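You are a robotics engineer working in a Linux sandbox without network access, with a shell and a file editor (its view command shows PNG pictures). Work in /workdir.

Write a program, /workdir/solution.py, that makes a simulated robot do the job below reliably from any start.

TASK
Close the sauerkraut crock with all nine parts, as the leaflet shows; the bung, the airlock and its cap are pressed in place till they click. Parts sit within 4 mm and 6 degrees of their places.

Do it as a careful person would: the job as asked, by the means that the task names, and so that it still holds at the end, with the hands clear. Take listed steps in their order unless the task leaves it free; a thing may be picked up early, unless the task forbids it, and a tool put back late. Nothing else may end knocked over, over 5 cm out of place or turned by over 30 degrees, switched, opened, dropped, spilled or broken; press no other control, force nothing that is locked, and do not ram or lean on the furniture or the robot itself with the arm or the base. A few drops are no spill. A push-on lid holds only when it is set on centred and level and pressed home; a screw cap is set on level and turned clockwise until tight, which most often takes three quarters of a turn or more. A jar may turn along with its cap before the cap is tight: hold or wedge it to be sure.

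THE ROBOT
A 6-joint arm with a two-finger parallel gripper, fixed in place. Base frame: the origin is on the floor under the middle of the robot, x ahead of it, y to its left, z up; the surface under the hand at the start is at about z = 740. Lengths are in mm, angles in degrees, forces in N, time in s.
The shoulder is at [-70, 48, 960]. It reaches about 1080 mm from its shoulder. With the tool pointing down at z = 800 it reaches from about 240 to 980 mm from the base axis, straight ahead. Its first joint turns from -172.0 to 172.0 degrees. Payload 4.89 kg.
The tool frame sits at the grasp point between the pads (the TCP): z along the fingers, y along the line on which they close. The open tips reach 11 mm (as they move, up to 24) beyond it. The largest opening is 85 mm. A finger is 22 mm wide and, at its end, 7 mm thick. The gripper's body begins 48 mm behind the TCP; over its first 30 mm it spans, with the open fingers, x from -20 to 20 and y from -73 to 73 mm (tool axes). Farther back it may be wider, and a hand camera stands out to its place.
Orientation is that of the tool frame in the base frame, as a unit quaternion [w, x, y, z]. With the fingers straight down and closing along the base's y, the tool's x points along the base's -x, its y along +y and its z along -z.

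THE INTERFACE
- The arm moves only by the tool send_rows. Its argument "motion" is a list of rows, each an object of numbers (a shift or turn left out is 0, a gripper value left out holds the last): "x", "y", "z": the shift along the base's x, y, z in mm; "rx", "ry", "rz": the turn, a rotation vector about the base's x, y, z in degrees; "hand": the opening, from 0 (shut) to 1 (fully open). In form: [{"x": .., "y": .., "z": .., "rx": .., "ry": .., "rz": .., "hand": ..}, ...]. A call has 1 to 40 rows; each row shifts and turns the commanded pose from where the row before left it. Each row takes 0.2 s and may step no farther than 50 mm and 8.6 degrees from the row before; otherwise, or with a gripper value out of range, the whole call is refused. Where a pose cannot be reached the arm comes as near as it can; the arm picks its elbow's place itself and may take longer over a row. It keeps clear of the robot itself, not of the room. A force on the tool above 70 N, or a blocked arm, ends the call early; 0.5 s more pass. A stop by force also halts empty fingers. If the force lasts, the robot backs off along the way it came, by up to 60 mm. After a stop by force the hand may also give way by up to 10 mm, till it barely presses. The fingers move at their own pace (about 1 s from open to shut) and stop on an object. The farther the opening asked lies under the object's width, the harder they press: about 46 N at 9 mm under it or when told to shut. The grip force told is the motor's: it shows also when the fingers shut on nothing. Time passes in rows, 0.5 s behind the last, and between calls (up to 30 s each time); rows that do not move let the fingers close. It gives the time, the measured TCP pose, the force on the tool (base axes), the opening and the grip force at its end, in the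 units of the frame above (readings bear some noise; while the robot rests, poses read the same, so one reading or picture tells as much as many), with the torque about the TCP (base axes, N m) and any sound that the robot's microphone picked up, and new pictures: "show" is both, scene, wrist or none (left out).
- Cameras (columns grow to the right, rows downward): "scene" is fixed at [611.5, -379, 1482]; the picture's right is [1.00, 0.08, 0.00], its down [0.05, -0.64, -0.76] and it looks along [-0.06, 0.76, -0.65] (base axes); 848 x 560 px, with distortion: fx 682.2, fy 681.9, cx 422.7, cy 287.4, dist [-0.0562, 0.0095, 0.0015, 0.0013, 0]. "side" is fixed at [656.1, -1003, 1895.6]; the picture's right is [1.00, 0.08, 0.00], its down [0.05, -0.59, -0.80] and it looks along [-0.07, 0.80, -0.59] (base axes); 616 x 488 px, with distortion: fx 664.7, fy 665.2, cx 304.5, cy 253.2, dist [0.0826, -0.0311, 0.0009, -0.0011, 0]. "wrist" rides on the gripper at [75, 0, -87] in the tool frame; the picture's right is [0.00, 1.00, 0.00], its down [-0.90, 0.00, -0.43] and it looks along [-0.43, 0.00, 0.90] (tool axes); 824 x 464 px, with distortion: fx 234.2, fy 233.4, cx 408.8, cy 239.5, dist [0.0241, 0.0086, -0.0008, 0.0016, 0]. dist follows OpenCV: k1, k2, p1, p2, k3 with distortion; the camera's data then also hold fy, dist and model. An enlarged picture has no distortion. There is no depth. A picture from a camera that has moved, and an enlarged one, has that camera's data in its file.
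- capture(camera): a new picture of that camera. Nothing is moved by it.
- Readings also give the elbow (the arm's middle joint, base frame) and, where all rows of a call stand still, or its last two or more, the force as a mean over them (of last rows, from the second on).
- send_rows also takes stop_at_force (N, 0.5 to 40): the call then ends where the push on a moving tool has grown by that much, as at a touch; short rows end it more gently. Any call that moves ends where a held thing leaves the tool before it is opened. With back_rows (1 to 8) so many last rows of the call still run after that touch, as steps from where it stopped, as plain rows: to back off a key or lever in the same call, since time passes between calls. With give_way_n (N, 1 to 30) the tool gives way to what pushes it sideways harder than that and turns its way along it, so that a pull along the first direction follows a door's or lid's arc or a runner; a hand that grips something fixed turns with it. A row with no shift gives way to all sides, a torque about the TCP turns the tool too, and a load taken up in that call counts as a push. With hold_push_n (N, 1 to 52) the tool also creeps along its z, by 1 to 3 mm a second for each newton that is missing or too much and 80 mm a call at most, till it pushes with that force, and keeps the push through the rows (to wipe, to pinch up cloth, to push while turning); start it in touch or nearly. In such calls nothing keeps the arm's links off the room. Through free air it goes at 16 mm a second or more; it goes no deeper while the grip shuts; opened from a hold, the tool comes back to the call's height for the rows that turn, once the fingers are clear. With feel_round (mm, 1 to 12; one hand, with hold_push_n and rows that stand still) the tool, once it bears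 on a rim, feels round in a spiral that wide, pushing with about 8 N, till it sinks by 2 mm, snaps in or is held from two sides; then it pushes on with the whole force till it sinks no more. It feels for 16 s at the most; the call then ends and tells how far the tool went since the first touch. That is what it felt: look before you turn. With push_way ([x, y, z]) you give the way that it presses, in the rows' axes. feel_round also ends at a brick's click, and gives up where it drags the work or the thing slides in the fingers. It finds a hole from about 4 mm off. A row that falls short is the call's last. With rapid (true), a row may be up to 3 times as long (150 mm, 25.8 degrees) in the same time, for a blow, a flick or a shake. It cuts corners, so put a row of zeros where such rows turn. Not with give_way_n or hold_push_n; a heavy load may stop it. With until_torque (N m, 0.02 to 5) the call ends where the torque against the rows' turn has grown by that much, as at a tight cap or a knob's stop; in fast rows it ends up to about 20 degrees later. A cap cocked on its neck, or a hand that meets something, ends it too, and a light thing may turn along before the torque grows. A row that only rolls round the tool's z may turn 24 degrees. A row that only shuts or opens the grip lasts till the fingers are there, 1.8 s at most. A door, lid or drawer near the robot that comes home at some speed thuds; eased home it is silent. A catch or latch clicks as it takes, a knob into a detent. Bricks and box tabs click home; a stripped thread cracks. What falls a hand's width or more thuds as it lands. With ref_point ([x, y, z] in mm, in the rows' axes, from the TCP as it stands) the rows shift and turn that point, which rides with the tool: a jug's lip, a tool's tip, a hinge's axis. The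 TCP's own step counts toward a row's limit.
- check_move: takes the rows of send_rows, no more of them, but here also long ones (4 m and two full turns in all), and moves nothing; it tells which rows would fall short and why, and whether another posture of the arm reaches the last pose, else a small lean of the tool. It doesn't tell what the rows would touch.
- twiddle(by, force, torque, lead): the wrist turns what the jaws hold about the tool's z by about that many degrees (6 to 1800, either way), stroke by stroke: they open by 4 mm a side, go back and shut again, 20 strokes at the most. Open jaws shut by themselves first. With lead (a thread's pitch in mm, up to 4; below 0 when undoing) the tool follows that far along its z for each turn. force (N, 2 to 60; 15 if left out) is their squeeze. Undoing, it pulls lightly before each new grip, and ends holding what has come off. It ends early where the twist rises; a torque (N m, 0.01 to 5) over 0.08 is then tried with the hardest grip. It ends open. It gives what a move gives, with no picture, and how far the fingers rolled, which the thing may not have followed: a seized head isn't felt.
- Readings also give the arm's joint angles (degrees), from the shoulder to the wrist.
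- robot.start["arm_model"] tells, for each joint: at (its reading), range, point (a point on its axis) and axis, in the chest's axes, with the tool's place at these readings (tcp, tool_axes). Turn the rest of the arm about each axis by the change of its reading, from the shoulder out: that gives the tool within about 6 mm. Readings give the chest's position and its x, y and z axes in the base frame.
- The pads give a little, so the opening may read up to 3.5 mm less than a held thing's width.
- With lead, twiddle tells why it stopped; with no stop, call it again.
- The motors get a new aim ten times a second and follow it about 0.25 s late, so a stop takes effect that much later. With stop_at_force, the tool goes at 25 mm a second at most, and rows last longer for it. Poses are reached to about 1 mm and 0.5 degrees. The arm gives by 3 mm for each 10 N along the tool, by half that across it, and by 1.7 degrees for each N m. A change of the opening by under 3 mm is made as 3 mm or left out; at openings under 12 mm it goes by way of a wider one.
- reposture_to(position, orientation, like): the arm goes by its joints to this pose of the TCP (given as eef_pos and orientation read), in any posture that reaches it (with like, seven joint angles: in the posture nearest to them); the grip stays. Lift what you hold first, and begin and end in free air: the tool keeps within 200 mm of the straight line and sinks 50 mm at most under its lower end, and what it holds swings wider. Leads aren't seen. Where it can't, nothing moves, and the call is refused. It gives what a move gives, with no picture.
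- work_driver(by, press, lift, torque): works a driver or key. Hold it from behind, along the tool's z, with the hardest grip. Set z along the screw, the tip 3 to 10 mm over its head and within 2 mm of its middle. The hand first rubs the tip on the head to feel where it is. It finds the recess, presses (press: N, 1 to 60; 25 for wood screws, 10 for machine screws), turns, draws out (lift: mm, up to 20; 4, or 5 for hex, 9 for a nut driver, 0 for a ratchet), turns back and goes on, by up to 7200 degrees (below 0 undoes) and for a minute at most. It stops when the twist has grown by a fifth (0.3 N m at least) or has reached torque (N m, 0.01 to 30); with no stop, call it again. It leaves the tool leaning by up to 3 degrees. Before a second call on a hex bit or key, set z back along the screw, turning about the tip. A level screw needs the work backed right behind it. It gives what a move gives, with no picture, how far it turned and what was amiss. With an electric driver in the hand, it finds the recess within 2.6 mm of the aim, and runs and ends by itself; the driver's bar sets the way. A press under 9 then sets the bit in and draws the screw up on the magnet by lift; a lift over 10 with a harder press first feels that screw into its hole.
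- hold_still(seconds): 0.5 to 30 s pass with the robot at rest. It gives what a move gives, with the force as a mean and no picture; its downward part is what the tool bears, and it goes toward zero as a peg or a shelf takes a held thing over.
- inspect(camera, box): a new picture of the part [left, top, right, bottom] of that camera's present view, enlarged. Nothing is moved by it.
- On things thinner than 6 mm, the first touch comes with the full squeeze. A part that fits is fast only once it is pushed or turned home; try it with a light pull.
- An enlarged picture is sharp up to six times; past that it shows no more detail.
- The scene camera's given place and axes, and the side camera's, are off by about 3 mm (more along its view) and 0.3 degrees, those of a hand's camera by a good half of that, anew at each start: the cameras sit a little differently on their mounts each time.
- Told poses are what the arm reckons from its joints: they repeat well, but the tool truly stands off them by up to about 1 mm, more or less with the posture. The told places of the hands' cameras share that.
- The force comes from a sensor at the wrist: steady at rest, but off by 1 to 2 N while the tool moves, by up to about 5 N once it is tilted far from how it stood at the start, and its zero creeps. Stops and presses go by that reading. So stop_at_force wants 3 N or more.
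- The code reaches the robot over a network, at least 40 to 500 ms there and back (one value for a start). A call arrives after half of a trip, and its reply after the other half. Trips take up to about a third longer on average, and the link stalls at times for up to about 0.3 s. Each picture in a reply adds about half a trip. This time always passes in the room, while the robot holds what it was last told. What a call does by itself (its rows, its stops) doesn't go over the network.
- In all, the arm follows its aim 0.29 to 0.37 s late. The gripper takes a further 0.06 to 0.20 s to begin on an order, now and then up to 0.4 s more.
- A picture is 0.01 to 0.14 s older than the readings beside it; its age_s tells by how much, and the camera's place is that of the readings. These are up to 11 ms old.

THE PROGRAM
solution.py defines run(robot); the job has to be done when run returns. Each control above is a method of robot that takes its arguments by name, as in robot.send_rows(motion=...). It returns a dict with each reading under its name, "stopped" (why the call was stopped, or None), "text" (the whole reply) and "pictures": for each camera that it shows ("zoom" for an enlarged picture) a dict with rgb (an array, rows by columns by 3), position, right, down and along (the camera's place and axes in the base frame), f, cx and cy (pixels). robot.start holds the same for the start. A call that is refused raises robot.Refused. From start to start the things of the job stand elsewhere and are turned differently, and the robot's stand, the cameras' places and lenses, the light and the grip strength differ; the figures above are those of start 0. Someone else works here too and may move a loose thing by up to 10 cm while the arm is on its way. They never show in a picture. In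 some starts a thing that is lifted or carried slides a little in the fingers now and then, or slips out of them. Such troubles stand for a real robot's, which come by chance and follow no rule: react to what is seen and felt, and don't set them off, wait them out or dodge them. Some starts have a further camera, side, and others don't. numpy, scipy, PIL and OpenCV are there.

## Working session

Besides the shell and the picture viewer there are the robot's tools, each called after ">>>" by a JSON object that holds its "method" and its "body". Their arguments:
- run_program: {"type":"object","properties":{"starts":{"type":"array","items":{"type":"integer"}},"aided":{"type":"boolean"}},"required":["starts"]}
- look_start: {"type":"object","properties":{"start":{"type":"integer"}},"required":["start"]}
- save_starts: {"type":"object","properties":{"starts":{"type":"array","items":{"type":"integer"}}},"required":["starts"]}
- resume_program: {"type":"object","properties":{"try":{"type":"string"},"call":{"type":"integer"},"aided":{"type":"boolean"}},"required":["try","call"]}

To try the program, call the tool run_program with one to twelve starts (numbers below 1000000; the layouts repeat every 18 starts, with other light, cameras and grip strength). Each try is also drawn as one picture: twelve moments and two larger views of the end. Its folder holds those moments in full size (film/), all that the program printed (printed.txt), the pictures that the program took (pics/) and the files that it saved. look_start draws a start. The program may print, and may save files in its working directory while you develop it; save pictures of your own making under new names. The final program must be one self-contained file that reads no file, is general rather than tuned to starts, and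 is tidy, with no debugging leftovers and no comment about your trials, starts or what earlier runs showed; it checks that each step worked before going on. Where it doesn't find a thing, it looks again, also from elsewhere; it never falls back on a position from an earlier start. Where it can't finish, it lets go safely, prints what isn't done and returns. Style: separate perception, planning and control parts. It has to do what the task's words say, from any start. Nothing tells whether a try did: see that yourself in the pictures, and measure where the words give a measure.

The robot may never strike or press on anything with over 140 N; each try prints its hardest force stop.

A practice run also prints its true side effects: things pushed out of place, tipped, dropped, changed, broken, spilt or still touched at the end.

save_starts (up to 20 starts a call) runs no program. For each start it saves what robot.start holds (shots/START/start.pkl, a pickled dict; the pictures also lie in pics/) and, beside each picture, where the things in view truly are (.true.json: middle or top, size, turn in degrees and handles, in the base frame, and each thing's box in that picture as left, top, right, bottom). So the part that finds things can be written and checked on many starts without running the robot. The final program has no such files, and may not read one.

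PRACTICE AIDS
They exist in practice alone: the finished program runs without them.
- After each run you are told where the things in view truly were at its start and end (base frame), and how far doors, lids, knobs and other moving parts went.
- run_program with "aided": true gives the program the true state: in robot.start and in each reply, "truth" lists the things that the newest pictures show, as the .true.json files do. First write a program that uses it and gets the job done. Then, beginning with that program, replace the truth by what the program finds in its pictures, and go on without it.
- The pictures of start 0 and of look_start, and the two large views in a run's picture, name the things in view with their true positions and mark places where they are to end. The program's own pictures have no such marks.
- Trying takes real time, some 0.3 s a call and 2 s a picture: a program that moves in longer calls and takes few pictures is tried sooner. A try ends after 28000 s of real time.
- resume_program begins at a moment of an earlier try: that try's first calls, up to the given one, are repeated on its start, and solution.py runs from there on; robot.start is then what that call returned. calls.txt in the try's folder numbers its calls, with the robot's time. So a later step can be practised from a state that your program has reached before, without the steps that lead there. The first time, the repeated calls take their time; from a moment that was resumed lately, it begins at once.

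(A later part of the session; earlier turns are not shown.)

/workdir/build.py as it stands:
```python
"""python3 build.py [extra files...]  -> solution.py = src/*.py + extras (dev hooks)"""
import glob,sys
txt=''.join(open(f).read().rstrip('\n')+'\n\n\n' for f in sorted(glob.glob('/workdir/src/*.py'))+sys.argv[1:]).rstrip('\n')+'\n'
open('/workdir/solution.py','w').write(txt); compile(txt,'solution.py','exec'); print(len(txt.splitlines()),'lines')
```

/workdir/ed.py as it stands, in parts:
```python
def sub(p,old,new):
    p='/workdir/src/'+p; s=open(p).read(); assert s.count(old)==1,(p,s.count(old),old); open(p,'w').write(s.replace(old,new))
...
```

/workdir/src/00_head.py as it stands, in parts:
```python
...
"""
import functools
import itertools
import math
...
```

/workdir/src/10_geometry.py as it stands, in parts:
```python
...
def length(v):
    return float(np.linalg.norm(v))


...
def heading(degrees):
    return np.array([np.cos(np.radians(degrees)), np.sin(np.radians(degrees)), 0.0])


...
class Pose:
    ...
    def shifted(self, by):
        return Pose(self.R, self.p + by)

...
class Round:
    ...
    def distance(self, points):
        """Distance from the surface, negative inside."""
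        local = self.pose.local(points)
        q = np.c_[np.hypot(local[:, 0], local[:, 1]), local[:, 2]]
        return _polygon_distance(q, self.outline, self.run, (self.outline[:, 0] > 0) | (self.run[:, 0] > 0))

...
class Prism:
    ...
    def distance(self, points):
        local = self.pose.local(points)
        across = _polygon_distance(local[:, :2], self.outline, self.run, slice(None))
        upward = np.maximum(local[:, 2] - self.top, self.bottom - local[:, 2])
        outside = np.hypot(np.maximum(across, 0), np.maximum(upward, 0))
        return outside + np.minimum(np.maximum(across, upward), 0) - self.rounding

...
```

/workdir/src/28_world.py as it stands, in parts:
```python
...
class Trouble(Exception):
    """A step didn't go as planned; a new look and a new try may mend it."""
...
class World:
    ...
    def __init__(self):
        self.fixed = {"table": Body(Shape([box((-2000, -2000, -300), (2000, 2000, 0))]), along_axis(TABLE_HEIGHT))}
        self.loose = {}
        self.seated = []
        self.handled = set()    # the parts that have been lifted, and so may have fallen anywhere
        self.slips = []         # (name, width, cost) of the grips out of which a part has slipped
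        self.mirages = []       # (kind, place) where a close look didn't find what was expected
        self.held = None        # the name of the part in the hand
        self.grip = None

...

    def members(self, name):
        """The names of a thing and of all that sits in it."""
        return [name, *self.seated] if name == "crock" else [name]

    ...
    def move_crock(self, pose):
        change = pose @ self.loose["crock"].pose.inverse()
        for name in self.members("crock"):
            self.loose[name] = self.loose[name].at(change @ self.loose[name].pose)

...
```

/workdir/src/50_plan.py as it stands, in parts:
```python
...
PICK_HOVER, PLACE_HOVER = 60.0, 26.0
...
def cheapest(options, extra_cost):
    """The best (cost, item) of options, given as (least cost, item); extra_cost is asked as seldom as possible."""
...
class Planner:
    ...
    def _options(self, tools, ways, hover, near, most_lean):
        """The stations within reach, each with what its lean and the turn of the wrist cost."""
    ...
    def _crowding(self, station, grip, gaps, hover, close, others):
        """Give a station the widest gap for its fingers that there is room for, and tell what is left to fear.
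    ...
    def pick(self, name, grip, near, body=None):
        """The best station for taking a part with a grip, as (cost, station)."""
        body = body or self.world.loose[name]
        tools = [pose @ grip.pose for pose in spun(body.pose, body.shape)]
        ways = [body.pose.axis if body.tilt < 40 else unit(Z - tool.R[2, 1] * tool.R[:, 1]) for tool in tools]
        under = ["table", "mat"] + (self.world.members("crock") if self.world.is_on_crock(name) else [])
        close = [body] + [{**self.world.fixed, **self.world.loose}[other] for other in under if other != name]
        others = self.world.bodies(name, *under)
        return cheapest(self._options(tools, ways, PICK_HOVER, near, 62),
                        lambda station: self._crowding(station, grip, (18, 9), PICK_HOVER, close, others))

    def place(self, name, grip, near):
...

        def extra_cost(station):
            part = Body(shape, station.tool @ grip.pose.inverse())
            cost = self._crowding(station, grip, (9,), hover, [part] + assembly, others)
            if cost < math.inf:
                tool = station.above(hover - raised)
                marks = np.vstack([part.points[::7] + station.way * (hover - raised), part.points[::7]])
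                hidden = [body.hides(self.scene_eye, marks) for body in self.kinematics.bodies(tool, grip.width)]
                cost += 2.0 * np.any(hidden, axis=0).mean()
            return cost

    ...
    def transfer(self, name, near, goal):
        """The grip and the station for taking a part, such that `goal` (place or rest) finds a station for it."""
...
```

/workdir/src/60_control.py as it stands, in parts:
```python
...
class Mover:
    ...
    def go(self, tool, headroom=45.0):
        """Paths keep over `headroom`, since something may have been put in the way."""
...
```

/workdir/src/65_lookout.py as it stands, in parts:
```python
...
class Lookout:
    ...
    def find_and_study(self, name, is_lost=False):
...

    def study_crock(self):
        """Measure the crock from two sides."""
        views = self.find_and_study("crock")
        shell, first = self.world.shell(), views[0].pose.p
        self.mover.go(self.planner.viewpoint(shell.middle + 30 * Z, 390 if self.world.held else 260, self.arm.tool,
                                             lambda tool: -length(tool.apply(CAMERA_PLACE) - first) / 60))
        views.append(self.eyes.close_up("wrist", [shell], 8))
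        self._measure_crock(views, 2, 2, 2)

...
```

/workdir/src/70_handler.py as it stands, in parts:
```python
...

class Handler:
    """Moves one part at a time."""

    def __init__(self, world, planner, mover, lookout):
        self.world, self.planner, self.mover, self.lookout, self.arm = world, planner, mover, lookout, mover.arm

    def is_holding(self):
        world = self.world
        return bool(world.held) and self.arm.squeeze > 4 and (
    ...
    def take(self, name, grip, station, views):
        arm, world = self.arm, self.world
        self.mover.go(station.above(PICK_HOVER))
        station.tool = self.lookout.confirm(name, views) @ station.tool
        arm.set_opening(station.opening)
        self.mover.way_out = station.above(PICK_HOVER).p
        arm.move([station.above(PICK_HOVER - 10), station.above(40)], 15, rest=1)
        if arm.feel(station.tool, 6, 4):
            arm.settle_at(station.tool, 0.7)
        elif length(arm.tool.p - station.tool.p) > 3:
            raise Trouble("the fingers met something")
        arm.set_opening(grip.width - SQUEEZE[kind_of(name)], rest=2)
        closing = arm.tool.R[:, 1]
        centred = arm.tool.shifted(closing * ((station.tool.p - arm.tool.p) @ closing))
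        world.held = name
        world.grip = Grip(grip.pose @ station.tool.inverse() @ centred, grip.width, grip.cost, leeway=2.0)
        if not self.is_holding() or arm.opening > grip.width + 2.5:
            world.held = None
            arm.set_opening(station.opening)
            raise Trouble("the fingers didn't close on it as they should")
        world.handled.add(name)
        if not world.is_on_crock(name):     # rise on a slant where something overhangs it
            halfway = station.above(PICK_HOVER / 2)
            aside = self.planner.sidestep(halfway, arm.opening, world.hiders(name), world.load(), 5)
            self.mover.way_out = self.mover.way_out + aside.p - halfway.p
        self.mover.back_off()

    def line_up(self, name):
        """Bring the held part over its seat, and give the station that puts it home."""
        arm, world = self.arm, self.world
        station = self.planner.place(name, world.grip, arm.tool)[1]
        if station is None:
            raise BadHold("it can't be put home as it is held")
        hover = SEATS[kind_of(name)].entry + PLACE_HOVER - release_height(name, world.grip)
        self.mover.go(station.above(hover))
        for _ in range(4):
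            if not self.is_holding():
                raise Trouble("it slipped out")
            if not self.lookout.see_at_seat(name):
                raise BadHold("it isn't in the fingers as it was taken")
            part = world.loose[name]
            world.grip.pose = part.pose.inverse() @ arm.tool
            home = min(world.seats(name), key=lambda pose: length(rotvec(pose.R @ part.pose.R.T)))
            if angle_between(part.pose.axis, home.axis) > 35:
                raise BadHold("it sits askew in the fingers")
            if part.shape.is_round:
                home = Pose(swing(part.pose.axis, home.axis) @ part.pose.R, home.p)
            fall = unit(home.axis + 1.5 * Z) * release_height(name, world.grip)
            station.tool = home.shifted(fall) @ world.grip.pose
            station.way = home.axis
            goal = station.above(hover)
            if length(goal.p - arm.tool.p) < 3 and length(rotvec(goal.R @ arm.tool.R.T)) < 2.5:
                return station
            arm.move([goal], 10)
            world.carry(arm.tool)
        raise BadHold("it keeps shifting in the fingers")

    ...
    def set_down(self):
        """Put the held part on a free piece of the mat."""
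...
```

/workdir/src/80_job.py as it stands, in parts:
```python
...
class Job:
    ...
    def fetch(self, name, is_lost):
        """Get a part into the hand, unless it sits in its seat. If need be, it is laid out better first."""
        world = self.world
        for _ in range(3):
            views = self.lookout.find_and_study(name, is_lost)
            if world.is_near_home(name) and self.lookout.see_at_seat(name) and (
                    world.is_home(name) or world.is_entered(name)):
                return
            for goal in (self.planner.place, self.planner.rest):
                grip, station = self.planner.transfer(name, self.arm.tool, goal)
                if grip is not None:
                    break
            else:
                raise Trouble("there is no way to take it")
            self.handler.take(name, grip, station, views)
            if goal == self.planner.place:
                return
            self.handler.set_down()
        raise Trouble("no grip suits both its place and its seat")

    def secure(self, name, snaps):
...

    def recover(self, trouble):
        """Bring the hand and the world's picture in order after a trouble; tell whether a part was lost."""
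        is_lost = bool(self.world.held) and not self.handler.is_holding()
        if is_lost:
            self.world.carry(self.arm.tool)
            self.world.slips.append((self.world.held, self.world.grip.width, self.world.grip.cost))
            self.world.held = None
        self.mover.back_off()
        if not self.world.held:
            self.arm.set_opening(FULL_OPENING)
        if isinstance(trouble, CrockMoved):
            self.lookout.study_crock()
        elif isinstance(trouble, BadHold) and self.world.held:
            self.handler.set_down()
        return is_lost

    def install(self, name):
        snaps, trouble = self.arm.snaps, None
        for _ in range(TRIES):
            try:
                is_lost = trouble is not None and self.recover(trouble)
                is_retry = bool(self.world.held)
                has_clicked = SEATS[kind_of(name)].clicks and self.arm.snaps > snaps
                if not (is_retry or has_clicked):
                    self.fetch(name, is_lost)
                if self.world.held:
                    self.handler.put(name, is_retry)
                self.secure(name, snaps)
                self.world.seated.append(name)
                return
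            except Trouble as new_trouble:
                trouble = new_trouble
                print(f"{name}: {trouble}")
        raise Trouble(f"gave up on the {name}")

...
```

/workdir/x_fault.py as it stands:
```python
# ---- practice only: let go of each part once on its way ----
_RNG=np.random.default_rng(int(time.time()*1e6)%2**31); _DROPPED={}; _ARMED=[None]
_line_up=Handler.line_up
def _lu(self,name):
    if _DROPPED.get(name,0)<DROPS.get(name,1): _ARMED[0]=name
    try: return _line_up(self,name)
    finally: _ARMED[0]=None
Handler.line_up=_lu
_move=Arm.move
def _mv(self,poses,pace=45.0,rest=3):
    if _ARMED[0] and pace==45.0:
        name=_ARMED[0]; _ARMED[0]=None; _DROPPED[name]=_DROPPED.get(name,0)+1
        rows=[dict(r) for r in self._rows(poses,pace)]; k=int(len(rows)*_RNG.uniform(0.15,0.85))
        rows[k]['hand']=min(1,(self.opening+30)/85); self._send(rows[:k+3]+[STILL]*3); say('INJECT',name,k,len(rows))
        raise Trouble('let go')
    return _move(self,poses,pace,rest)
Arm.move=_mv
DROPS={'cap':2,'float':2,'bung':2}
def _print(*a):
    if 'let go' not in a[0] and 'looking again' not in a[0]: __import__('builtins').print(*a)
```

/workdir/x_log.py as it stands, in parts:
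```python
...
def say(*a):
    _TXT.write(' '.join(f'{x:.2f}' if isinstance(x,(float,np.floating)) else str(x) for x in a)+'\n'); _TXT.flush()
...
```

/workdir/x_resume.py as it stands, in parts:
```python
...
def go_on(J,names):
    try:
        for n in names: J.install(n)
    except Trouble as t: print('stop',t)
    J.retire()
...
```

View /workdir/runs/022_start58/film.png

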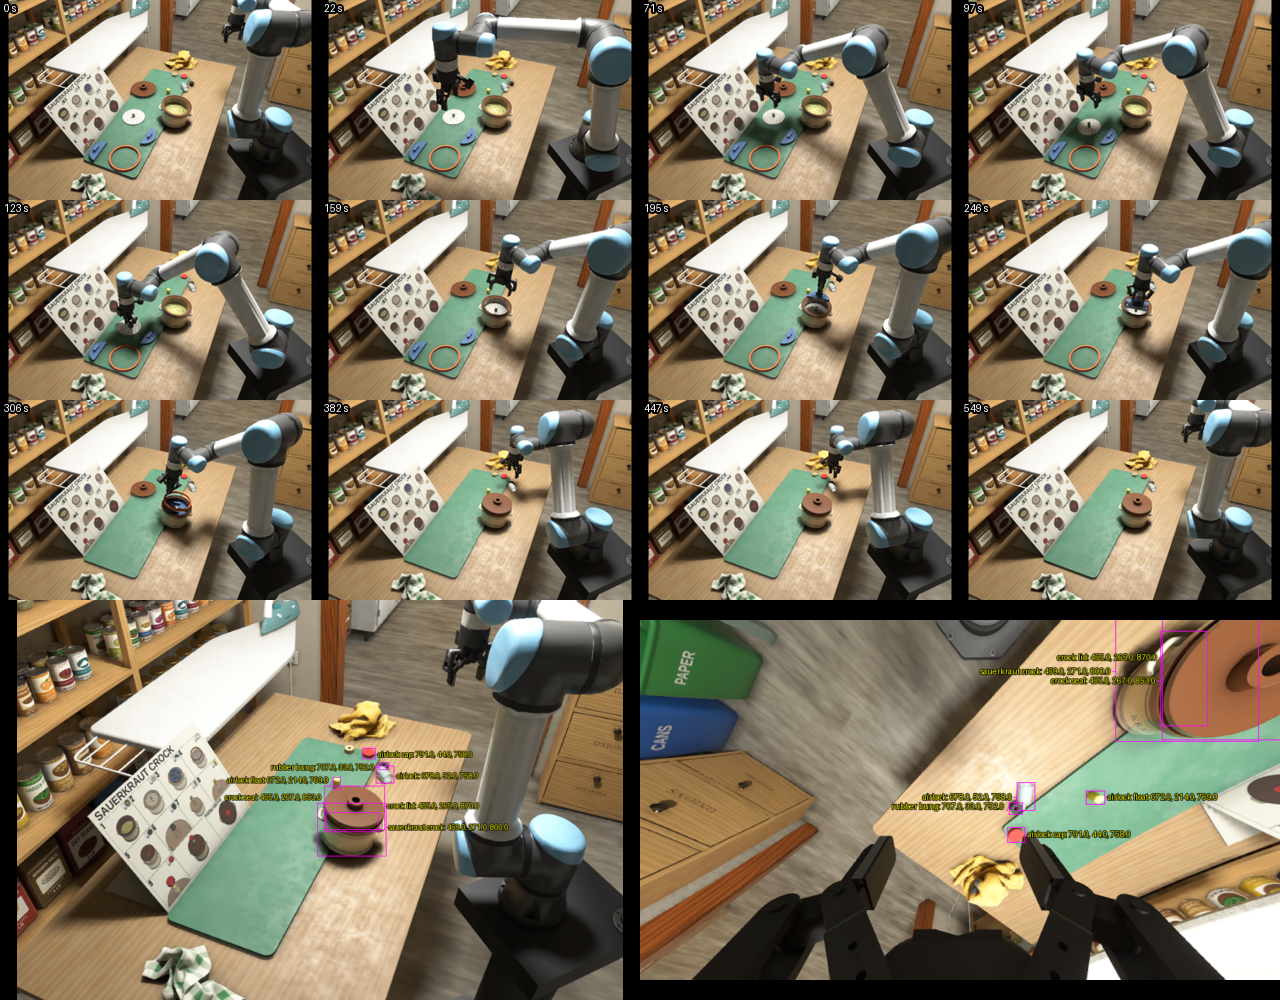

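```bash
cd /workdir && export OMP_NUM_THREADS=1 && python3 show.py 022_start58 400 71 && cat show.py
```

```text
from dev import *
r=Run(sys.argv[1]); ims=[i for n in sys.argv[3:] for i in r.show(int(n),int(sys.argv[2]))]
mont(ims,'v/a.png',min(len(ims),1600//int(sys.argv[2])))
```

View /workdir/v/a.png

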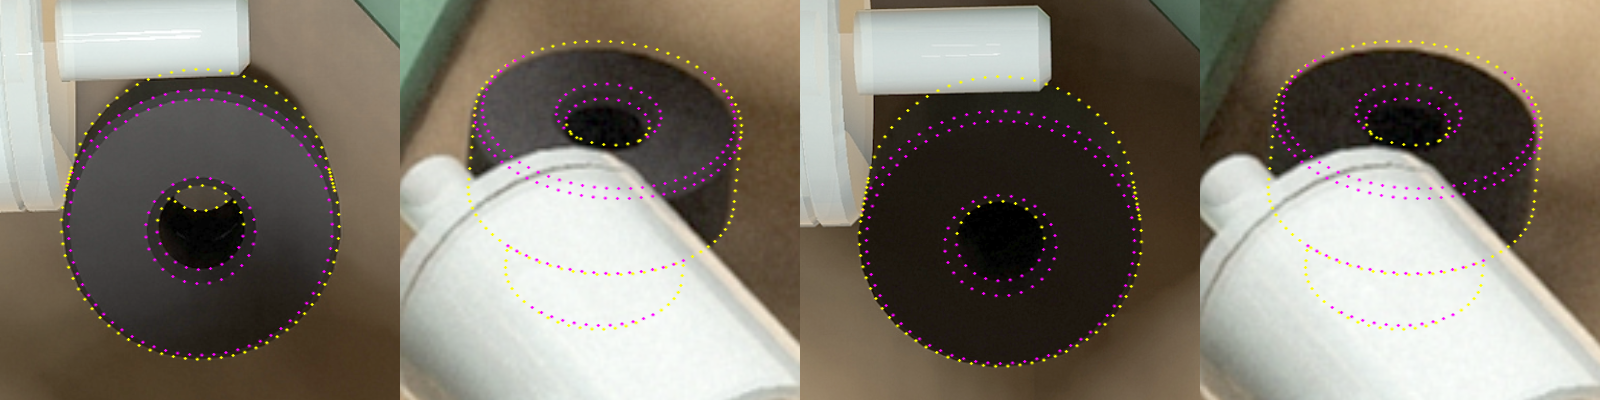

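```bash
cd /workdir && python3 - <<'E'
from ed import *
sub('00_head.py','import functools\n','import contextlib\nimport functools\n')
sub('28_world.py','''        self.held = None        # the name''','''        self.blocks = []        # the tool poses on the way to which the fingers met something
        self.held = None        # the name''')
sub('28_world.py','''    def members(self, name):''','''    def neighbours(self, name, within):
        """The other parts that lie about within a distance of one, the nearest first."""
        gaps = {other: self.loose[other].distance(self.loose[name].points, within + 1).min()
                for other in ORDER if other in self.loose and other not in (name, *self.seated)}
        return [other for other in sorted(gaps, key=gaps.get) if gaps[other] < within]

    def members(self, name):''')
sub('50_plan.py','''        return cheapest(self._options(tools, ways, PICK_HOVER, near, 62),
                        lambda station: self._crowding(station, grip, (18, 9), PICK_HOVER, close, others))
''','''
        def extra_cost(station):
            dread = sum(3 * (station.tool.R[:, 1] @ tool.R[:, 1]) ** 8
                        for tool in self.world.blocks if length(tool.p - station.tool.p) < 30)
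            return dread + self._crowding(station, grip, (18, 9), PICK_HOVER, close, others)

        return cheapest(self._options(tools, ways, PICK_HOVER, near, 62), extra_cost)
''')
sub('65_lookout.py','''    def study_crock(self):''','''    def study_neighbours(self, name):
        """Look again at the parts that may have been moved up to one."""
        for other in self.world.neighbours(name, 130):
            with contextlib.suppress(Trouble):
                self.find_and_study(other)

    def study_crock(self):''')
sub('70_handler.py','''class Handler:''','''class Blocked(Trouble):
    """Something lies where the fingers were to go."""


class Handler:''')
sub('70_handler.py','''            raise Trouble("the fingers met something")''','''            world.blocks.append(station.tool)
            raise Blocked("the fingers met something")''')
sub('80_job.py','''        for _ in range(3):
            views = self.lookout.find_and_study(name, is_lost)
''','''        for _ in range(4):
            views, is_lost = self.lookout.find_and_study(name, is_lost), False
''')
sub('80_job.py','''            for goal in (self.planner.place, self.planner.rest):
                grip, station = self.planner.transfer(name, self.arm.tool, goal)
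                if grip is not None:
                    break
            else:
                raise Trouble("there is no way to take it")
            self.handler.take(name, grip, station, views)
            if goal == self.planner.place:
                return
            self.handler.set_down()
        raise Trouble("no grip suits both its place and its seat")
''','''            grip, station = self.planner.transfer(name, self.arm.tool, self.planner.place)
            if grip is not None:
                self.handler.take(name, grip, station, views)
                return
            if not (self.lay_out(name, views) or any(self.lay_out(other, self.lookout.find_and_study(other))
                                                     for other in world.neighbours(name, 50))):
                raise Trouble("there is no way to take it")
        raise Trouble("no grip suits both its place and its seat")

    def lay_out(self, name, views):
        """Move a part to a free piece of the mat; tell whether there was a way to."""
        grip, station = self.planner.transfer(name, self.arm.tool, self.planner.rest)
        if grip is not None:
            self.handler.take(name, grip, station, views)
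            self.handler.set_down()
        return grip is not None
''')
sub('80_job.py','''    def recover(self, trouble):''','''    def recover(self, name, trouble):''')
sub('80_job.py','''        elif isinstance(trouble, BadHold) and self.world.held:
            self.handler.set_down()
''','''        elif isinstance(trouble, Blocked):
            self.lookout.study_neighbours(name)
        elif self.world.held and (self.world.held != name or isinstance(trouble, BadHold)):
            self.handler.set_down()
''')
sub('80_job.py','self.recover(trouble)','self.recover(name, trouble)')
E
cat x_resume.py x_e.py; grep -n "def distance" -A14 src/10_geometry.py | tail -32
```

```text
# ---- resume harness: RESUME=(run dir, call) ; experiment(job) is defined in the file after this one ----
def _mk(d):
    k,p=d
    if isinstance(k,str): return Body(SHAPES[k],Pose(*p))
    if k[0][0]=='H':
        h=Heap.__new__(Heap); vars(h).update(k[0][1]); return Body(Shape([h],False),Pose(*p))
    return Body(Shape([Round(s[1],Pose(*s[2])) if s[0]=='R' else Prism(s[1],s[2],s[3],Pose(*s[4])) for s in k],False),Pose(*p))
def resumed(robot):
    L=pickle.load(open(f'/workdir/runs/{RESUME[0]}/log.pkl','rb'))
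    sn=[s for s in L['snaps'] if s['call']<=RESUME[1]][-1]
    spy=_Spy(robot); pics={c:robot.capture(camera=c)['pictures'][c] for c in ('scene','wrist')}
    spy.start={**L['start'],**robot.start,'pictures':pics,'arm_model':L['start']['arm_model'],'chest position':L['start']['chest position']}
    LOG['start']={k:v for k,v in spy.start.items() if k!='pictures'}
    J=_JOB[0]=Job(spy); W=J.world; J.parking=Pose(FINGERS_DOWN,L['start']['eef_pos']); J.arm.snaps=0
    W.fixed={k:_mk(b) for k,b in sn['fixed'].items()}; W.loose={k:_mk(b) for k,b in sn['loose'].items()}; W.seated=list(sn['seated']); W.handled=set(W.seated)
    W.held=sn['held']; W.grip=sn['grip'] and Grip(Pose(*sn['grip'][0]),sn['grip'][1],1.0,2.0)
    J.eyes.mounts={k:Pose(*m) for k,m in sn['mounts'].items()}; J.eyes.is_calibrated=True
    J.eyes.gains=sn.get('gains',{})
    return J
def go_on(J,names):
    try:
        for n in names: J.install(n)
    except Trouble as t: print('stop',t)
    J.retire()
def run(robot):
    try: experiment(resumed(robot))
    except Exception as e: say(traceback.format_exc()); print('EXC',repr(e))
    finally: say('end cpu',time.process_time()-_T0); pickle.dump(LOG,open('log.pkl','wb'))
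RESUME=('018_start44',189)
def experiment(J):
    arm=J.arm; lid=J.world.loose['lid']; up=lid.pose.axis; z0=arm.tool.p@up; f0=np.array([0.1,0.2,-0.3])
    def rep(t): say('==',t,'depth %.1f'%(z0-arm.tool.p@up),'F %.1f'%((arm.force-f0)@up))
    def step(d):
        side=arm.force-f0; side=side-(side@up)*up; arm.nudge(d*up+GIVE/3*side)
    for peak in (8,15,20,25,30):
        while (arm.force-f0)@up<peak and not arm.snaps: step(-1.5); rep('in')
        for _ in range(20):
            f=(arm.force-f0)@up
            if f<-1.5: break
            step(max(1.0,0.2*f)); rep('out')
        if arm.snaps: break
269-    return Prism([(x0, y0), (x1, y0), (x1, y1), (x0, y1)], z0, z1, rounding=rounding)
270-
271-
272-def rod(start, end, radius):
273-    span = np.subtract(end, start, dtype=float)
--
317:    def distance(self, points):
318-        return np.min([solid.distance(points) for solid in self.solids], axis=0)
319-
320-    @functools.cached_property
321-    def skin(self):
322-        """Points spread over the surface, and their outward normals."""
323-        pieces = [solid.surface(np.clip(self.radius / 6, 4, 11)) for solid in self.solids]
324-        return tuple(np.vstack(column) for column in zip(*pieces))
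325-
326-
327-class Squashed(Shape):
328-    """A soft shape, pressed to a share of its width along its y."""
329-
330-    def __init__(self, shape, share):
331-        super().__init__(shape.solids)
--
395:    def distance(self, points, within=60.0):
396-        """Distance of points from the body; exact where it is under `within`."""
397-        local = self.pose.local(points)
398-        gap = np.max(np.abs(local - self.shape.middle) - self.shape.size / 2 - 3, axis=1)
399-        near = gap < within
400-        if near.any():
401-            gap[near] = self.shape.distance(local[near])
402-        return gap
403-
404-
```

```bash
cd /workdir && cat > x_e.py <<'E'
RESUME=('022_start58',176)
def experiment(J):
    go_on(J,['bung','airlock','float','cap'])
E
python3 build.py x_log.py x_resume.py x_e.py
```

```text
2377 lines
```

>>> {"method": "resume_program", "body": {"try": "022_start58", "call": 176}}

```text
start 58: the program ran to its end; ended at 773 s after 202 calls; force stops 0; side effects: none; picture: runs/023_start58/film.png
truly, at the start (base frame, mm): sauerkraut crock middle [459.0, 271.0, 800.0], turned 58.0 degrees; press plate middle [556.0, 476.0, 770.0], turned 68.0 degrees; half-moon weight middle [375.0, 450.0, 769.0], turned 131.0 degrees; half-moon weight middle [401.0, 720.0, 769.0], turned -45.0 degrees; crock seal middle [307.0, 605.0, 757.0], turned -45.0 degrees; crock lid middle [761.0, 342.0, 770.0], turned 167.0 degrees; airlock float middle [672.0, 214.0, 769.0], turned -109.0 degrees; rubber bung middle [706.0, 33.0, 752.0], turned 41.0 degrees; airlock middle [688.0, 102.0, 770.0], turned -88.0 degrees; airlock cap middle [791.0, 44.0, 758.0], turned 73.0 degrees
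truly, at the end (base frame, mm): sauerkraut crock middle [459.0, 271.0, 800.0], turned 58.0 degrees; press plate middle [456.0, 268.0, 821.0], turned 95.0 degrees; half-moon weight middle [425.0, 286.0, 825.0], turned 57.0 degrees; half-moon weight middle [486.0, 248.0, 827.0], turned -122.0 degrees; crock seal middle [455.0, 267.0, 853.0], turned -89.0 degrees; crock lid middle [455.0, 265.0, 870.0], turned -128.0 degrees; airlock float middle [449.0, 260.0, 925.0], turned -112.0 degrees; rubber bung middle [453.0, 263.0, 889.0], turned 67.0 degrees; airlock middle [451.0, 261.0, 915.0], turned -164.0 degrees; airlock cap middle [448.0, 258.0, 946.0], turned 136.0 degrees
bung: the fingers met something
airlock: it isn't where it was; looking again
```

```bash
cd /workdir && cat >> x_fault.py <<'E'
# ---- practice only: the crock is believed to be elsewhere, once, as if it had been moved ----
_SHIFT_AT=[ORDER[int(_RNG.integers(9))]]
_put=Handler.put
def _pt(self,name,is_retry):
    if _SHIFT_AT[0]==name and _DROPPED.get(name,0)>=DROPS.get(name,1):
        _SHIFT_AT[0]=None; W=self.world; c=W.loose['crock'].pose; d=_RNG.uniform(25,95)*heading(_RNG.uniform(0,360))
        W.move_crock(c.shifted(d)); say('INJECT crock',name,d)
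    return _put(self,name,is_retry)
Handler.put=_pt
E
python3 build.py x_log.py x_fault.py
```

```text
2373 lines
```

>>> {"method": "run_program", "body": {"starts": [36,42,44,47,50,52], "aided": true}}

```text
start 36: the program ran to its end; ended at 1337 s after 744 calls; force stops 0; side effects: none; picture: runs/024_start36/film.png
truly, at the start (base frame, mm): sauerkraut crock middle [521.0, 354.0, 800.0], turned -143.0 degrees; press plate middle [515.0, 699.0, 770.0], turned -45.0 degrees; half-moon weight middle [603.0, 550.0, 769.0], turned -11.0 degrees; half-moon weight middle [391.0, 814.0, 769.0], turned 80.0 degrees; crock seal middle [348.0, 595.0, 757.0], turned -172.0 degrees; crock lid middle [948.0, 345.0, 770.0], turned -25.0 degrees; airlock float middle [658.0, 289.0, 769.0], turned -153.0 degrees; rubber bung middle [852.0, 128.0, 752.0], turned -116.0 degrees; airlock middle [702.0, 332.0, 770.0], turned 140.0 degrees; airlock cap middle [740.0, 153.0, 752.0], turned -73.0 degrees; green work board middle [615.0, 502.0, 754.0], turned -45.0 degrees
truly, at the end (base frame, mm): sauerkraut crock middle [520.0, 354.0, 800.0], turned -143.0 degrees; press plate middle [516.0, 351.0, 821.0], turned -72.0 degrees; half-moon weight middle [538.0, 323.0, 825.0], turned -143.0 degrees; half-moon weight middle [496.0, 379.0, 827.0], turned 37.0 degrees; crock seal middle [515.0, 349.0, 853.0], turned 160.0 degrees; crock lid middle [514.0, 349.0, 870.0], turned -94.0 degrees; airlock float middle [508.0, 344.0, 925.0], turned 67.0 degrees; rubber bung middle [513.0, 347.0, 889.0], turned 143.0 degrees; airlock middle [510.0, 345.0, 915.0], turned 164.0 degrees; airlock cap middle [535.0, 308.0, 873.0], turned -15.0 degrees;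 green work board middle [615.0, 502.0, 754.0], turned -45.0 degrees
seal: stopped in row 4: the held thing left the tool; the commanded pose is now the measured one
lid: the crock isn't where it was
lid: the crock isn't where it was
lid: the crock isn't where it was
lid: it isn't where it was
cap: it isn't in sight
cap: it isn't in sight
cap: it isn't in sight
cap: it isn't in sight
cap: it isn't in sight
cap: it isn't in sight
cap: it isn't in sight
Stopping: gave up on the cap.
Not done: cap.

start 42: the program ran to its end; ended at 393 s after 198 calls; force stops 0; side effects: none; picture: runs/024_start42/film.png
truly, at the start (base frame, mm): sauerkraut crock middle [558.0, 443.0, 804.0], turned -45.0 degrees; press plate middle [479.0, 663.0, 770.0], turned -45.0 degrees; half-moon weight middle [486.0, 282.0, 761.0], turned 98.0 degrees; half-moon weight middle [401.0, 791.0, 769.0], turned -45.0 degrees; crock seal middle [307.0, 675.0, 757.0], turned -45.0 degrees; crock lid middle [891.0, 379.0, 768.0], turned -54.0 degrees; airlock float middle [696.0, 311.0, 769.0], turned 86.0 degrees; rubber bung middle [651.0, 279.0, 764.0], turned -97.0 degrees; airlock middle [528.0, 209.0, 758.0], turned -5.0 degrees; airlock cap middle [675.0, 46.0, 746.0], turned -3.0 degrees; green work board middle [580.0, 467.0, 754.0], turned -45.0 degrees
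truly, at the end (base frame, mm): sauerkraut crock middle [558.0, 443.0, 804.0], turned -45.0 degrees; press plate middle [557.0, 443.0, 825.0], turned -54.0 degrees; half-moon weight middle [533.0, 418.0, 830.0], turned 135.0 degrees; half-moon weight middle [576.0, 613.0, 770.0], turned -18.0 degrees; crock seal middle [307.0, 675.0, 757.0], turned -45.0 degrees; crock lid middle [891.0, 379.0, 768.0], turned -54.0 degrees; airlock float middle [696.0, 311.0, 769.0], turned 86.0 degrees; rubber bung middle [651.0, 279.0, 764.0], turned -97.0 degrees; airlock middle [683.0, 103.0, 758.0], turned -29.0 degrees; airlock cap middle [675.0, 43.0, 746.0], turned -4.0 degrees; green work board middle [580.0, 467.0, 754.0], turned -45.0 degrees
weight 2: the fingers met something
weight 2: there is no way to take it
weight 2: it has been moved
weight 2: the fingers met something
weight 2: the fingers met something
weight 2: the fingers met something
weight 2: the fingers met something
Stopping: gave up on the weight 2.
Not done: weight 2, seal, lid, bung, airlock, float, cap.

start 44: the program ran to its end; ended at 595 s after 346 calls; force stops 0; side effects: none; picture: runs/024_start44/film.png
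truly, at the start (base frame, mm): sauerkraut crock middle [505.0, 315.0, 802.0], turned 35.0 degrees; press plate middle [515.0, 628.0, 770.0], turned -45.0 degrees; half-moon weight middle [357.0, 419.0, 762.0], turned 28.0 degrees; half-moon weight middle [437.0, 755.0, 769.0], turned -45.0 degrees; crock seal middle [343.0, 640.0, 757.0], turned -45.0 degrees; crock lid middle [846.0, 357.0, 770.0], turned -16.0 degrees; airlock float middle [898.0, 101.0, 757.0], turned -44.0 degrees; rubber bung middle [681.0, 223.0, 764.0], turned -18.0 degrees; airlock middle [867.0, 58.0, 758.0], turned -33.0 degrees; airlock cap middle [643.0, 78.0, 746.0], turned -170.0 degrees
truly, at the end (base frame, mm): sauerkraut crock middle [505.0, 315.0, 802.0], turned 35.0 degrees; press plate middle [502.0, 312.0, 822.0], turned -62.0 degrees; half-moon weight middle [479.0, 340.0, 828.0], turned 37.0 degrees; half-moon weight middle [523.0, 284.0, 827.0], turned -143.0 degrees; crock seal middle [498.0, 309.0, 854.0], turned -83.0 degrees; crock lid middle [498.0, 308.0, 871.0], turned -60.0 degrees; airlock float middle [898.0, 101.0, 757.0], turned -44.0 degrees; rubber bung middle [206.0, -73.0, 60.0], turned -89.0 degrees; airlock middle [867.0, 58.0, 758.0], turned -33.0 degrees; airlock cap middle [643.0, 78.0, 746.0], turned -170.0 degrees
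plate: the crock isn't where it was
weight 1: the fingers met something
bung: it isn't where it was
bung: it isn't where it was
bung: out of reach, approached as far as the arm can
bung: out of reach, approached as far as the arm can
bung: out of reach, approached as far as the arm can
bung: out of reach, approached as far as the arm can
bung: out of reach, approached as far as the arm can
Stopping: gave up on the bung.
The hand couldn't draw back: out of reach, approached as far as the arm can.
Not done: bung, airlock, float, cap.

start 47: the program ran to its end; ended at 1401 s after 691 calls; force stops 1, the hardest at 70 N; side effects: none; picture: runs/024_start47/film.png
truly, at the start (base frame, mm): sauerkraut crock middle [410.0, 387.0, 804.0], turned -52.0 degrees; press plate middle [373.0, 699.0, 770.0], turned -45.0 degrees; half-moon weight middle [235.0, 511.0, 765.0], turned 76.0 degrees; half-moon weight middle [296.0, 826.0, 769.0], turned -45.0 degrees; crock seal middle [155.0, 665.0, 757.0], turned -33.0 degrees; crock lid middle [729.0, 475.0, 768.0], turned 110.0 degrees; airlock float middle [502.0, 214.0, 757.0], turned -174.0 degrees; rubber bung middle [588.0, 332.0, 764.0], turned -83.0 degrees; airlock middle [707.0, 231.0, 772.0], turned 131.0 degrees; airlock cap middle [680.0, 127.0, 758.0], turned 128.0 degrees
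truly, at the end (base frame, mm): sauerkraut crock middle [410.0, 387.0, 804.0], turned -52.0 degrees; press plate middle [412.0, 388.0, 825.0], turned -43.0 degrees; half-moon weight middle [383.0, 365.0, 830.0], turned 129.0 degrees; half-moon weight middle [438.0, 410.0, 830.0], turned -51.0 degrees; crock seal middle [409.0, 387.0, 857.0], turned -109.0 degrees; crock lid middle [410.0, 387.0, 874.0], turned -30.0 degrees; airlock float middle [411.0, 387.0, 929.0], turned -101.0 degrees; rubber bung middle [410.0, 387.0, 893.0], turned -16.0 degrees; airlock middle [410.0, 387.0, 919.0], turned -71.0 degrees; airlock cap middle [410.0, 387.0, 951.0], turned 141.0 degrees
plate: the fingers didn't close on it as they should
weight 1: the crock isn't where it was
airlock: it isn't where it was
float: it isn't where it was
The crock is closed.

start 50: the program ran to its end; ended at 1421 s after 662 calls; force stops 0; side effects: none; picture: runs/024_start50/film.png
truly, at the start (base frame, mm): sauerkraut crock middle [599.0, 402.0, 804.0], turned -144.0 degrees; press plate middle [550.0, 734.0, 770.0], turned -45.0 degrees; half-moon weight middle [480.0, 582.0, 769.0], turned -176.0 degrees; half-moon weight middle [472.0, 861.0, 769.0], turned -45.0 degrees; crock seal middle [378.0, 746.0, 757.0], turned -45.0 degrees; crock lid middle [907.0, 477.0, 770.0], turned -105.0 degrees; airlock float middle [936.0, 201.0, 757.0], turned -152.0 degrees; rubber bung middle [801.0, 274.0, 764.0], turned 104.0 degrees; airlock middle [763.0, 157.0, 758.0], turned -92.0 degrees; airlock cap middle [833.0, 335.0, 758.0], turned 106.0 degrees
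truly, at the end (base frame, mm): sauerkraut crock middle [599.0, 402.0, 804.0], turned -144.0 degrees; press plate middle [599.0, 402.0, 825.0], turned -69.0 degrees; half-moon weight middle [621.0, 374.0, 830.0], turned -143.0 degrees; half-moon weight middle [577.0, 430.0, 830.0], turned 37.0 degrees; crock seal middle [600.0, 403.0, 857.0], turned -151.0 degrees; crock lid middle [600.0, 403.0, 874.0], turned -69.0 degrees; airlock float middle [598.0, 404.0, 929.0], turned 171.0 degrees; rubber bung middle [600.0, 403.0, 893.0], turned 44.0 degrees; airlock middle [600.0, 403.0, 919.0], turned 4.0 degrees; airlock cap middle [650.0, 390.0, 879.0], turned 146.0 degrees
cap: it isn't in sight
cap: it isn't in sight
cap: it isn't in sight
cap: it isn't in sight
cap: it isn't in sight
cap: it isn't in sight
Stopping: gave up on the cap.
Not done: cap.

start 52: the program ran to its end; ended at 1174 s after 589 calls; force stops 0; side effects: none; picture: runs/024_start52/film.png
truly, at the start (base frame, mm): sauerkraut crock middle [483.0, 499.0, 804.0], turned -132.0 degrees; press plate middle [409.0, 663.0, 770.0], turned -45.0 degrees; half-moon weight middle [297.0, 430.0, 763.0], turned 78.0 degrees; half-moon weight middle [331.0, 791.0, 769.0], turned -45.0 degrees; crock seal middle [192.0, 614.0, 757.0], turned 91.0 degrees; crock lid middle [778.0, 416.0, 768.0], turned -108.0 degrees; airlock float middle [721.0, 128.0, 769.0], turned -147.0 degrees; rubber bung middle [514.0, 217.0, 752.0], turned 57.0 degrees; airlock middle [582.0, 70.0, 758.0], turned 77.0 degrees; airlock cap middle [681.0, 85.0, 755.0], turned 44.0 degrees; green work board middle [509.0, 467.0, 754.0], turned -45.0 degrees
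truly, at the end (base frame, mm): sauerkraut crock middle [483.0, 499.0, 804.0], turned -132.0 degrees; press plate middle [482.0, 499.0, 825.0], turned -42.0 degrees; half-moon weight middle [456.0, 522.0, 830.0], turned 49.0 degrees; half-moon weight middle [510.0, 475.0, 830.0], turned -131.0 degrees; crock seal middle [483.0, 499.0, 857.0], turned 101.0 degrees; crock lid middle [483.0, 499.0, 874.0], turned 150.0 degrees; airlock float middle [485.0, 499.0, 929.0], turned -131.0 degrees; rubber bung middle [483.0, 499.0, 893.0], turned -72.0 degrees; airlock middle [483.0, 499.0, 919.0], turned 158.0 degrees; airlock cap middle [483.0, 499.0, 951.0], turned 18.0 degrees; green work board middle [509.0, 467.0, 754.0], turned -45.0 degrees
weight 1: the crock isn't where it was
bung: the fingers didn't close on it as they should
The crock is closed.
```

```bash
cd /workdir && export OMP_NUM_THREADS=1 && grep -vE "^   #|^spot|^study|^search|^overv|^fetch|^recover" runs/024_start42/log.txt | awk '/install weight 2/{f=1} f' | cut -c1-190 | head -50; echo; grep -E "TOUCH" runs/024_start42/log.txt | tail -5 | cut -c1-170
```

```text
install weight 2 [call 109, cpu 68]
  fit44 recognise weight v [45, 46] 0.66 [0.71, 0.62] mid [401.4 791.4 768.6] tilt 0.8 yaw -44.8 
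transfer weight 2 [call 112, cpu 70]
   grip pitch 0 w 12 p [ 0.  32.3 47.8] lean 1 open 30
take weight 2 [call 112, cpu 70]
confirm weight 2 [call 113, cpu 70]
  fit45 fit_body weight v [45, 46, 47, 48] 0.66 [0.61, 0.62, 0.73, 0.67] mid [401.5 791.7 767.9] tilt 1.1 yaw -45.0 moved [ 0.   0.3 -0.8] 0.4deg
put weight 2 [call 121, cpu 70]
line_up weight 2 [call 121, cpu 70]
INJECT weight 2 10 14
TROUBLE in line_up let go
PRINT weight 2: let go
  fit46 find weight v [49, 50] 0.48 [0.45, 0.83] mid [588.8 622.3 781. ] tilt 42.8 yaw 173.0 
  fit47 recognise weight v [51, 52] 0.41 [0.39, 0.44] mid [576.3 617.2 770.2] tilt 2.8 yaw 162.5 
transfer weight 2 [call 129, cpu 79]
   grip pitch 0 w 35 p [ 0.  32.3 43.4] lean 3 open 53
take weight 2 [call 129, cpu 79]
confirm weight 2 [call 130, cpu 79]
  fit48 fit_body weight v [51, 52, 53, 54] 0.36 [0.29, 0.45, 0.25, 0.45] mid [575.4 616.5 766.1] tilt 4.7 yaw 162.5 moved [-0.9 -0.6 -4.1] 2.0deg
TROUBLE in take the fingers met something
PRINT weight 2: the fingers met something
  fit49 recognise weight v [55, 56] 0.38 [0.38] mid [575.6 635.1 740.1] tilt 25.4 yaw 165.0 
  fit50 fit_body other v [55, 56] 0.36 [0.36] mid [577.6 640.5 744.9] tilt 25.3 yaw 165.1 moved [ 0. -0. -0.] 0.1deg
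transfer weight 2 [call 141, cpu 82]
lay_out weight 2 [call 141, cpu 82]
transfer weight 2 [call 141, cpu 82]
TROUBLE in fetch there is no way to take it
PRINT weight 2: there is no way to take it
  fit51 recognise weight v [57, 58] 0.49 [0.52, 0.35] mid [572.  632.1 748.2] tilt 27.2 yaw 162.0 
  fit52 fit_body other v [57, 58] 0.56 [0.44, 0.76] mid [573.7 637.9 752.6] tilt 27.2 yaw 162.0 moved [-0.  -0.  -0.2] 0.1deg
transfer weight 2 [call 145, cpu 85]
lay_out weight 2 [call 145, cpu 85]
transfer weight 2 [call 145, cpu 85]
   grip pitch 45 w 35 p [ 0.  45.3 47.4] lean 18 open 53
take weight 2 [call 145, cpu 86]
confirm weight 2 [call 146, cpu 86]
  fit53 fit_body weight v [57, 58, 59, 60] 0.31 [0.49, 0.13] mid [570.9 634.3 743.9] tilt 27.2 yaw 162.0 moved [-1.1  2.1 -4.3] 0.2deg
TROUBLE in confirm it has been moved
PRINT weight 2: it has been moved
  fit54 recognise weight v [61, 62] 0.49 [0.52, 0.45] mid [577.7 614.3 767.6] tilt 5.0 yaw 162.4 
transfer weight 2 [call 152, cpu 89]
   grip pitch 12 w 12 p [ 4.1 32.3 49.6] lean 13 open 30
take weight 2 [call 152, cpu 90]
confirm weight 2 [call 153, cpu 90]
  fit55 fit_body weight v [61, 62, 63, 64] 0.40 [0.48, 0.39, 0.31, 0.42] mid [576.5 616.  770.8] tilt 4.6 yaw 162.4 moved [-1.2  1.6  3.2] 0.4deg
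TROUBLE in take the fingers met something
PRINT weight 2: the fingers met something
  fit56 recognise weight v [65, 66] 0.47 [0.4, 0.54] mid [581.4 616.7 768. ] tilt 1.5 yaw 162.7 
transfer weight 2 [call 164, cpu 94]
   grip pitch 0 w 35 p [ 0.  32.3 43.4] lean 1 open 53

   #135 t266.2 rows 11 [  0.2   1.6 -40.2]  {'stop_at_force': 6} -> [576.  616.7 816.5] F [-0.6  0.2  3. ] w 53.10 0.20 TOUCH 
   #158 t311.9 rows 11 [  1.4   3.4 -40. ]  {'stop_at_force': 6} -> [572.1 616.2 818.5] F [-1.1 -0.7  0.6] w 30.40 0.90 TOUCH 
   #170 t335.9 rows 10 [ -1.4   0.3 -39.9]  {'stop_at_force': 6} -> [582.7 615.5 817.1] F [-0.6  0.9  1.7] w 53.10 0.10 TOUCH 
   #182 t358.4 rows 10 [ -0.6   3.6 -39.5]  {'stop_at_force': 6} -> [574.6 616.7 820.3] F [-0.6 -1.3  0.9] w 30.40 0.50 TOUCH 
   #194 t382.2 rows 11 [  0.1   1.1 -40.5]  {'stop_at_force': 6} -> [581.  616.9 816.6] F [-0.8  0.   1.3] w 53.60 0.10 TOUCH 
```

```bash
cd /workdir && awk '/install bung/{f=1} f' runs/024_start44/log.txt | grep -vE "^spot|^overv|^fetch" | cut -c1-200 | sed -n '14,62p'
```

```text
   #297 t504.9 rows 3 [-0.5  0.1  0.7]   -> [681.3 222.6 789.8] F [-0.2  0.  -0.3] w 48.10 0.00  
   #298 t506.2 rows 3 [-0.3 -0.4 -0.2]   -> [680.6 221.6 789.8] F [ 0.1  0.2 -0.3] w 48.10 0.10  
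   #299 t508.1 rows 3 [0. 0. 0.] hand 22.0  -> [680.7 221.5 790.2] F [-0.1  0.5  0.3] w 25.20 12.20  
   #300 t509.7 rows 4 [ 0.1  0.3 18. ]   -> [680.  222.1 806.8] F [ 0.  -0.1 -0.6] w 25.20 12.70  
   #301 t511.4 rows 5 [ 0.9  0.4 42.7]   -> [681.  222.3 849.9] F [-0.6 -0.1 -0.7] w 25.20 12.40  
put bung [call 301, cpu 106]
line_up bung [call 301, cpu 106]
   #302 t515.0 rows 14 [-191.3   76.2  103.6]   -> [490.6 299.  953.3] F [-0.4  0.8 -0.3] w 55.60 0.00  {'heard': 'thud'}
INJECT bung 8 11
TROUBLE in line_up let go
PRINT bung: let go
recover bung let go [call 302, cpu 106]
   #303 t516.5 rows 2 [0. 0. 0.] hand 85.0  -> [490.6 299.  953.3] F [-0.1  0.7 -0.3] w 85.30 0.10  {'heard': 'thud, thud'}
search bung [call 303, cpu 106]
   #304 t519.8 rows 12 [-17.5  23.1 105.5]   -> [ 472.7  321.7 1059.1] F [ 0.3 -0.1 -0.5] w 85.30 0.00  
  fit97 find bung v [118, 119] 0.40 [0.4] mid [400.5 460.3 765.8] tilt 94.4 yaw -46.9 
study bung [call 306, cpu 111]
   #307 t528.2 rows 13 [ -19.7  143.  -198.8]   -> [452.7 465.2 859.4] F [ 0.9 -1.6  0.1] w 85.30 0.20  
  fit98 recognise bung v [120, 121] 0.30 [0.23, 0.93] mid [402.5 457.8 762.9] tilt 54.5 yaw -13.2 
TROUBLE in study it isn't where it was
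PRINT bung: it isn't where it was
recover bung it isn't where it was [call 309, cpu 112]
   #310 t530.5 rows 2 [0. 0. 0.] hand 85.0  -> [452.7 465.2 859.4] F [ 0.9 -1.8  0.1] w 85.30 0.10  
study bung [call 310, cpu 112]
   #311 t532.6 rows 6 [ 0.3 -0.5  0.9]   -> [452.7 465.2 860.4] F [ 0.9 -1.3 -0.1] w 85.30 0.00  
  fit99 recognise bung v [122, 123] 0.32 [0.23, 0.89] mid [402.4 457.8 763.1] tilt 54.6 yaw -13.4 
TROUBLE in study it isn't where it was
PRINT bung: it isn't where it was; looking again
search bung [call 313, cpu 113]
   #314 t538.2 rows 17 [-52.2  23.6 210.4]   -> [ 400.8  488.4 1071.5] F [ 0.8 -0.1 -0.4] w 85.30 0.20  
  fit100 find bung v [124, 125] 0.42 [0.42] mid [172.5 295.7 753.6] tilt 90.4 yaw 48.2 
study bung [call 316, cpu 119]
   #317 t548.4 rows 16 [-250.1 -166.9 -215.3]   -> [150.8 321.  855.9] F [ 1.2 -2.3 -1.1] w 85.30 0.10  
  fit101 recognise bung v [126, 127] 0.16 [0.05, 0.27] mid [170.2 290.8 754.8] tilt 71.6 yaw -20.3 
TROUBLE in study it isn't where it was
PRINT bung: it isn't where it was
recover bung it isn't where it was [call 319, cpu 120]
   #320 t550.9 rows 2 [0. 0. 0.] hand 85.0  -> [150.8 321.  855.9] F [ 1.3 -2.3 -1. ] w 85.30 0.10  
study bung [call 320, cpu 120]
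   #321 t553.0 rows 6 [-0.1  0.5  0.3]   -> [151.  322.1 855.9] F [ 1.  -2.4 -0.9] w 85.30 0.00  
  fit102 recognise bung v [128, 129] 0.16 [0.05, 0.26] mid [171.  289.9 754.9] tilt 71.6 yaw -20.4 
TROUBLE in study it isn't where it was
PRINT bung: it isn't where it was; looking again
search bung [call 323, cpu 121]
   #324 t557.5 rows 18 [ 28.9   1.1 202.9]   -> [ 147.5  321.7 1058.9] F [ 0.6 -1.3 -0.5] w 85.30 0.10  {'out of reach, approached as far as the arm can': "row 11 (row 11: the arm would meet the robot
TROUBLE in search out of reach, approached as far as the arm can
PRINT bung: out of reach, approached as far as the arm can
recover bung out of reach, approached as far as the arm can [call 324, cpu 122]
   #325 t558.6 rows 2 [0. 0. 0.] hand 85.0  -> [ 147.4  321.7 1058.9] F [ 0.7 -1.3 -0.4] w 85.30 0.00  
```

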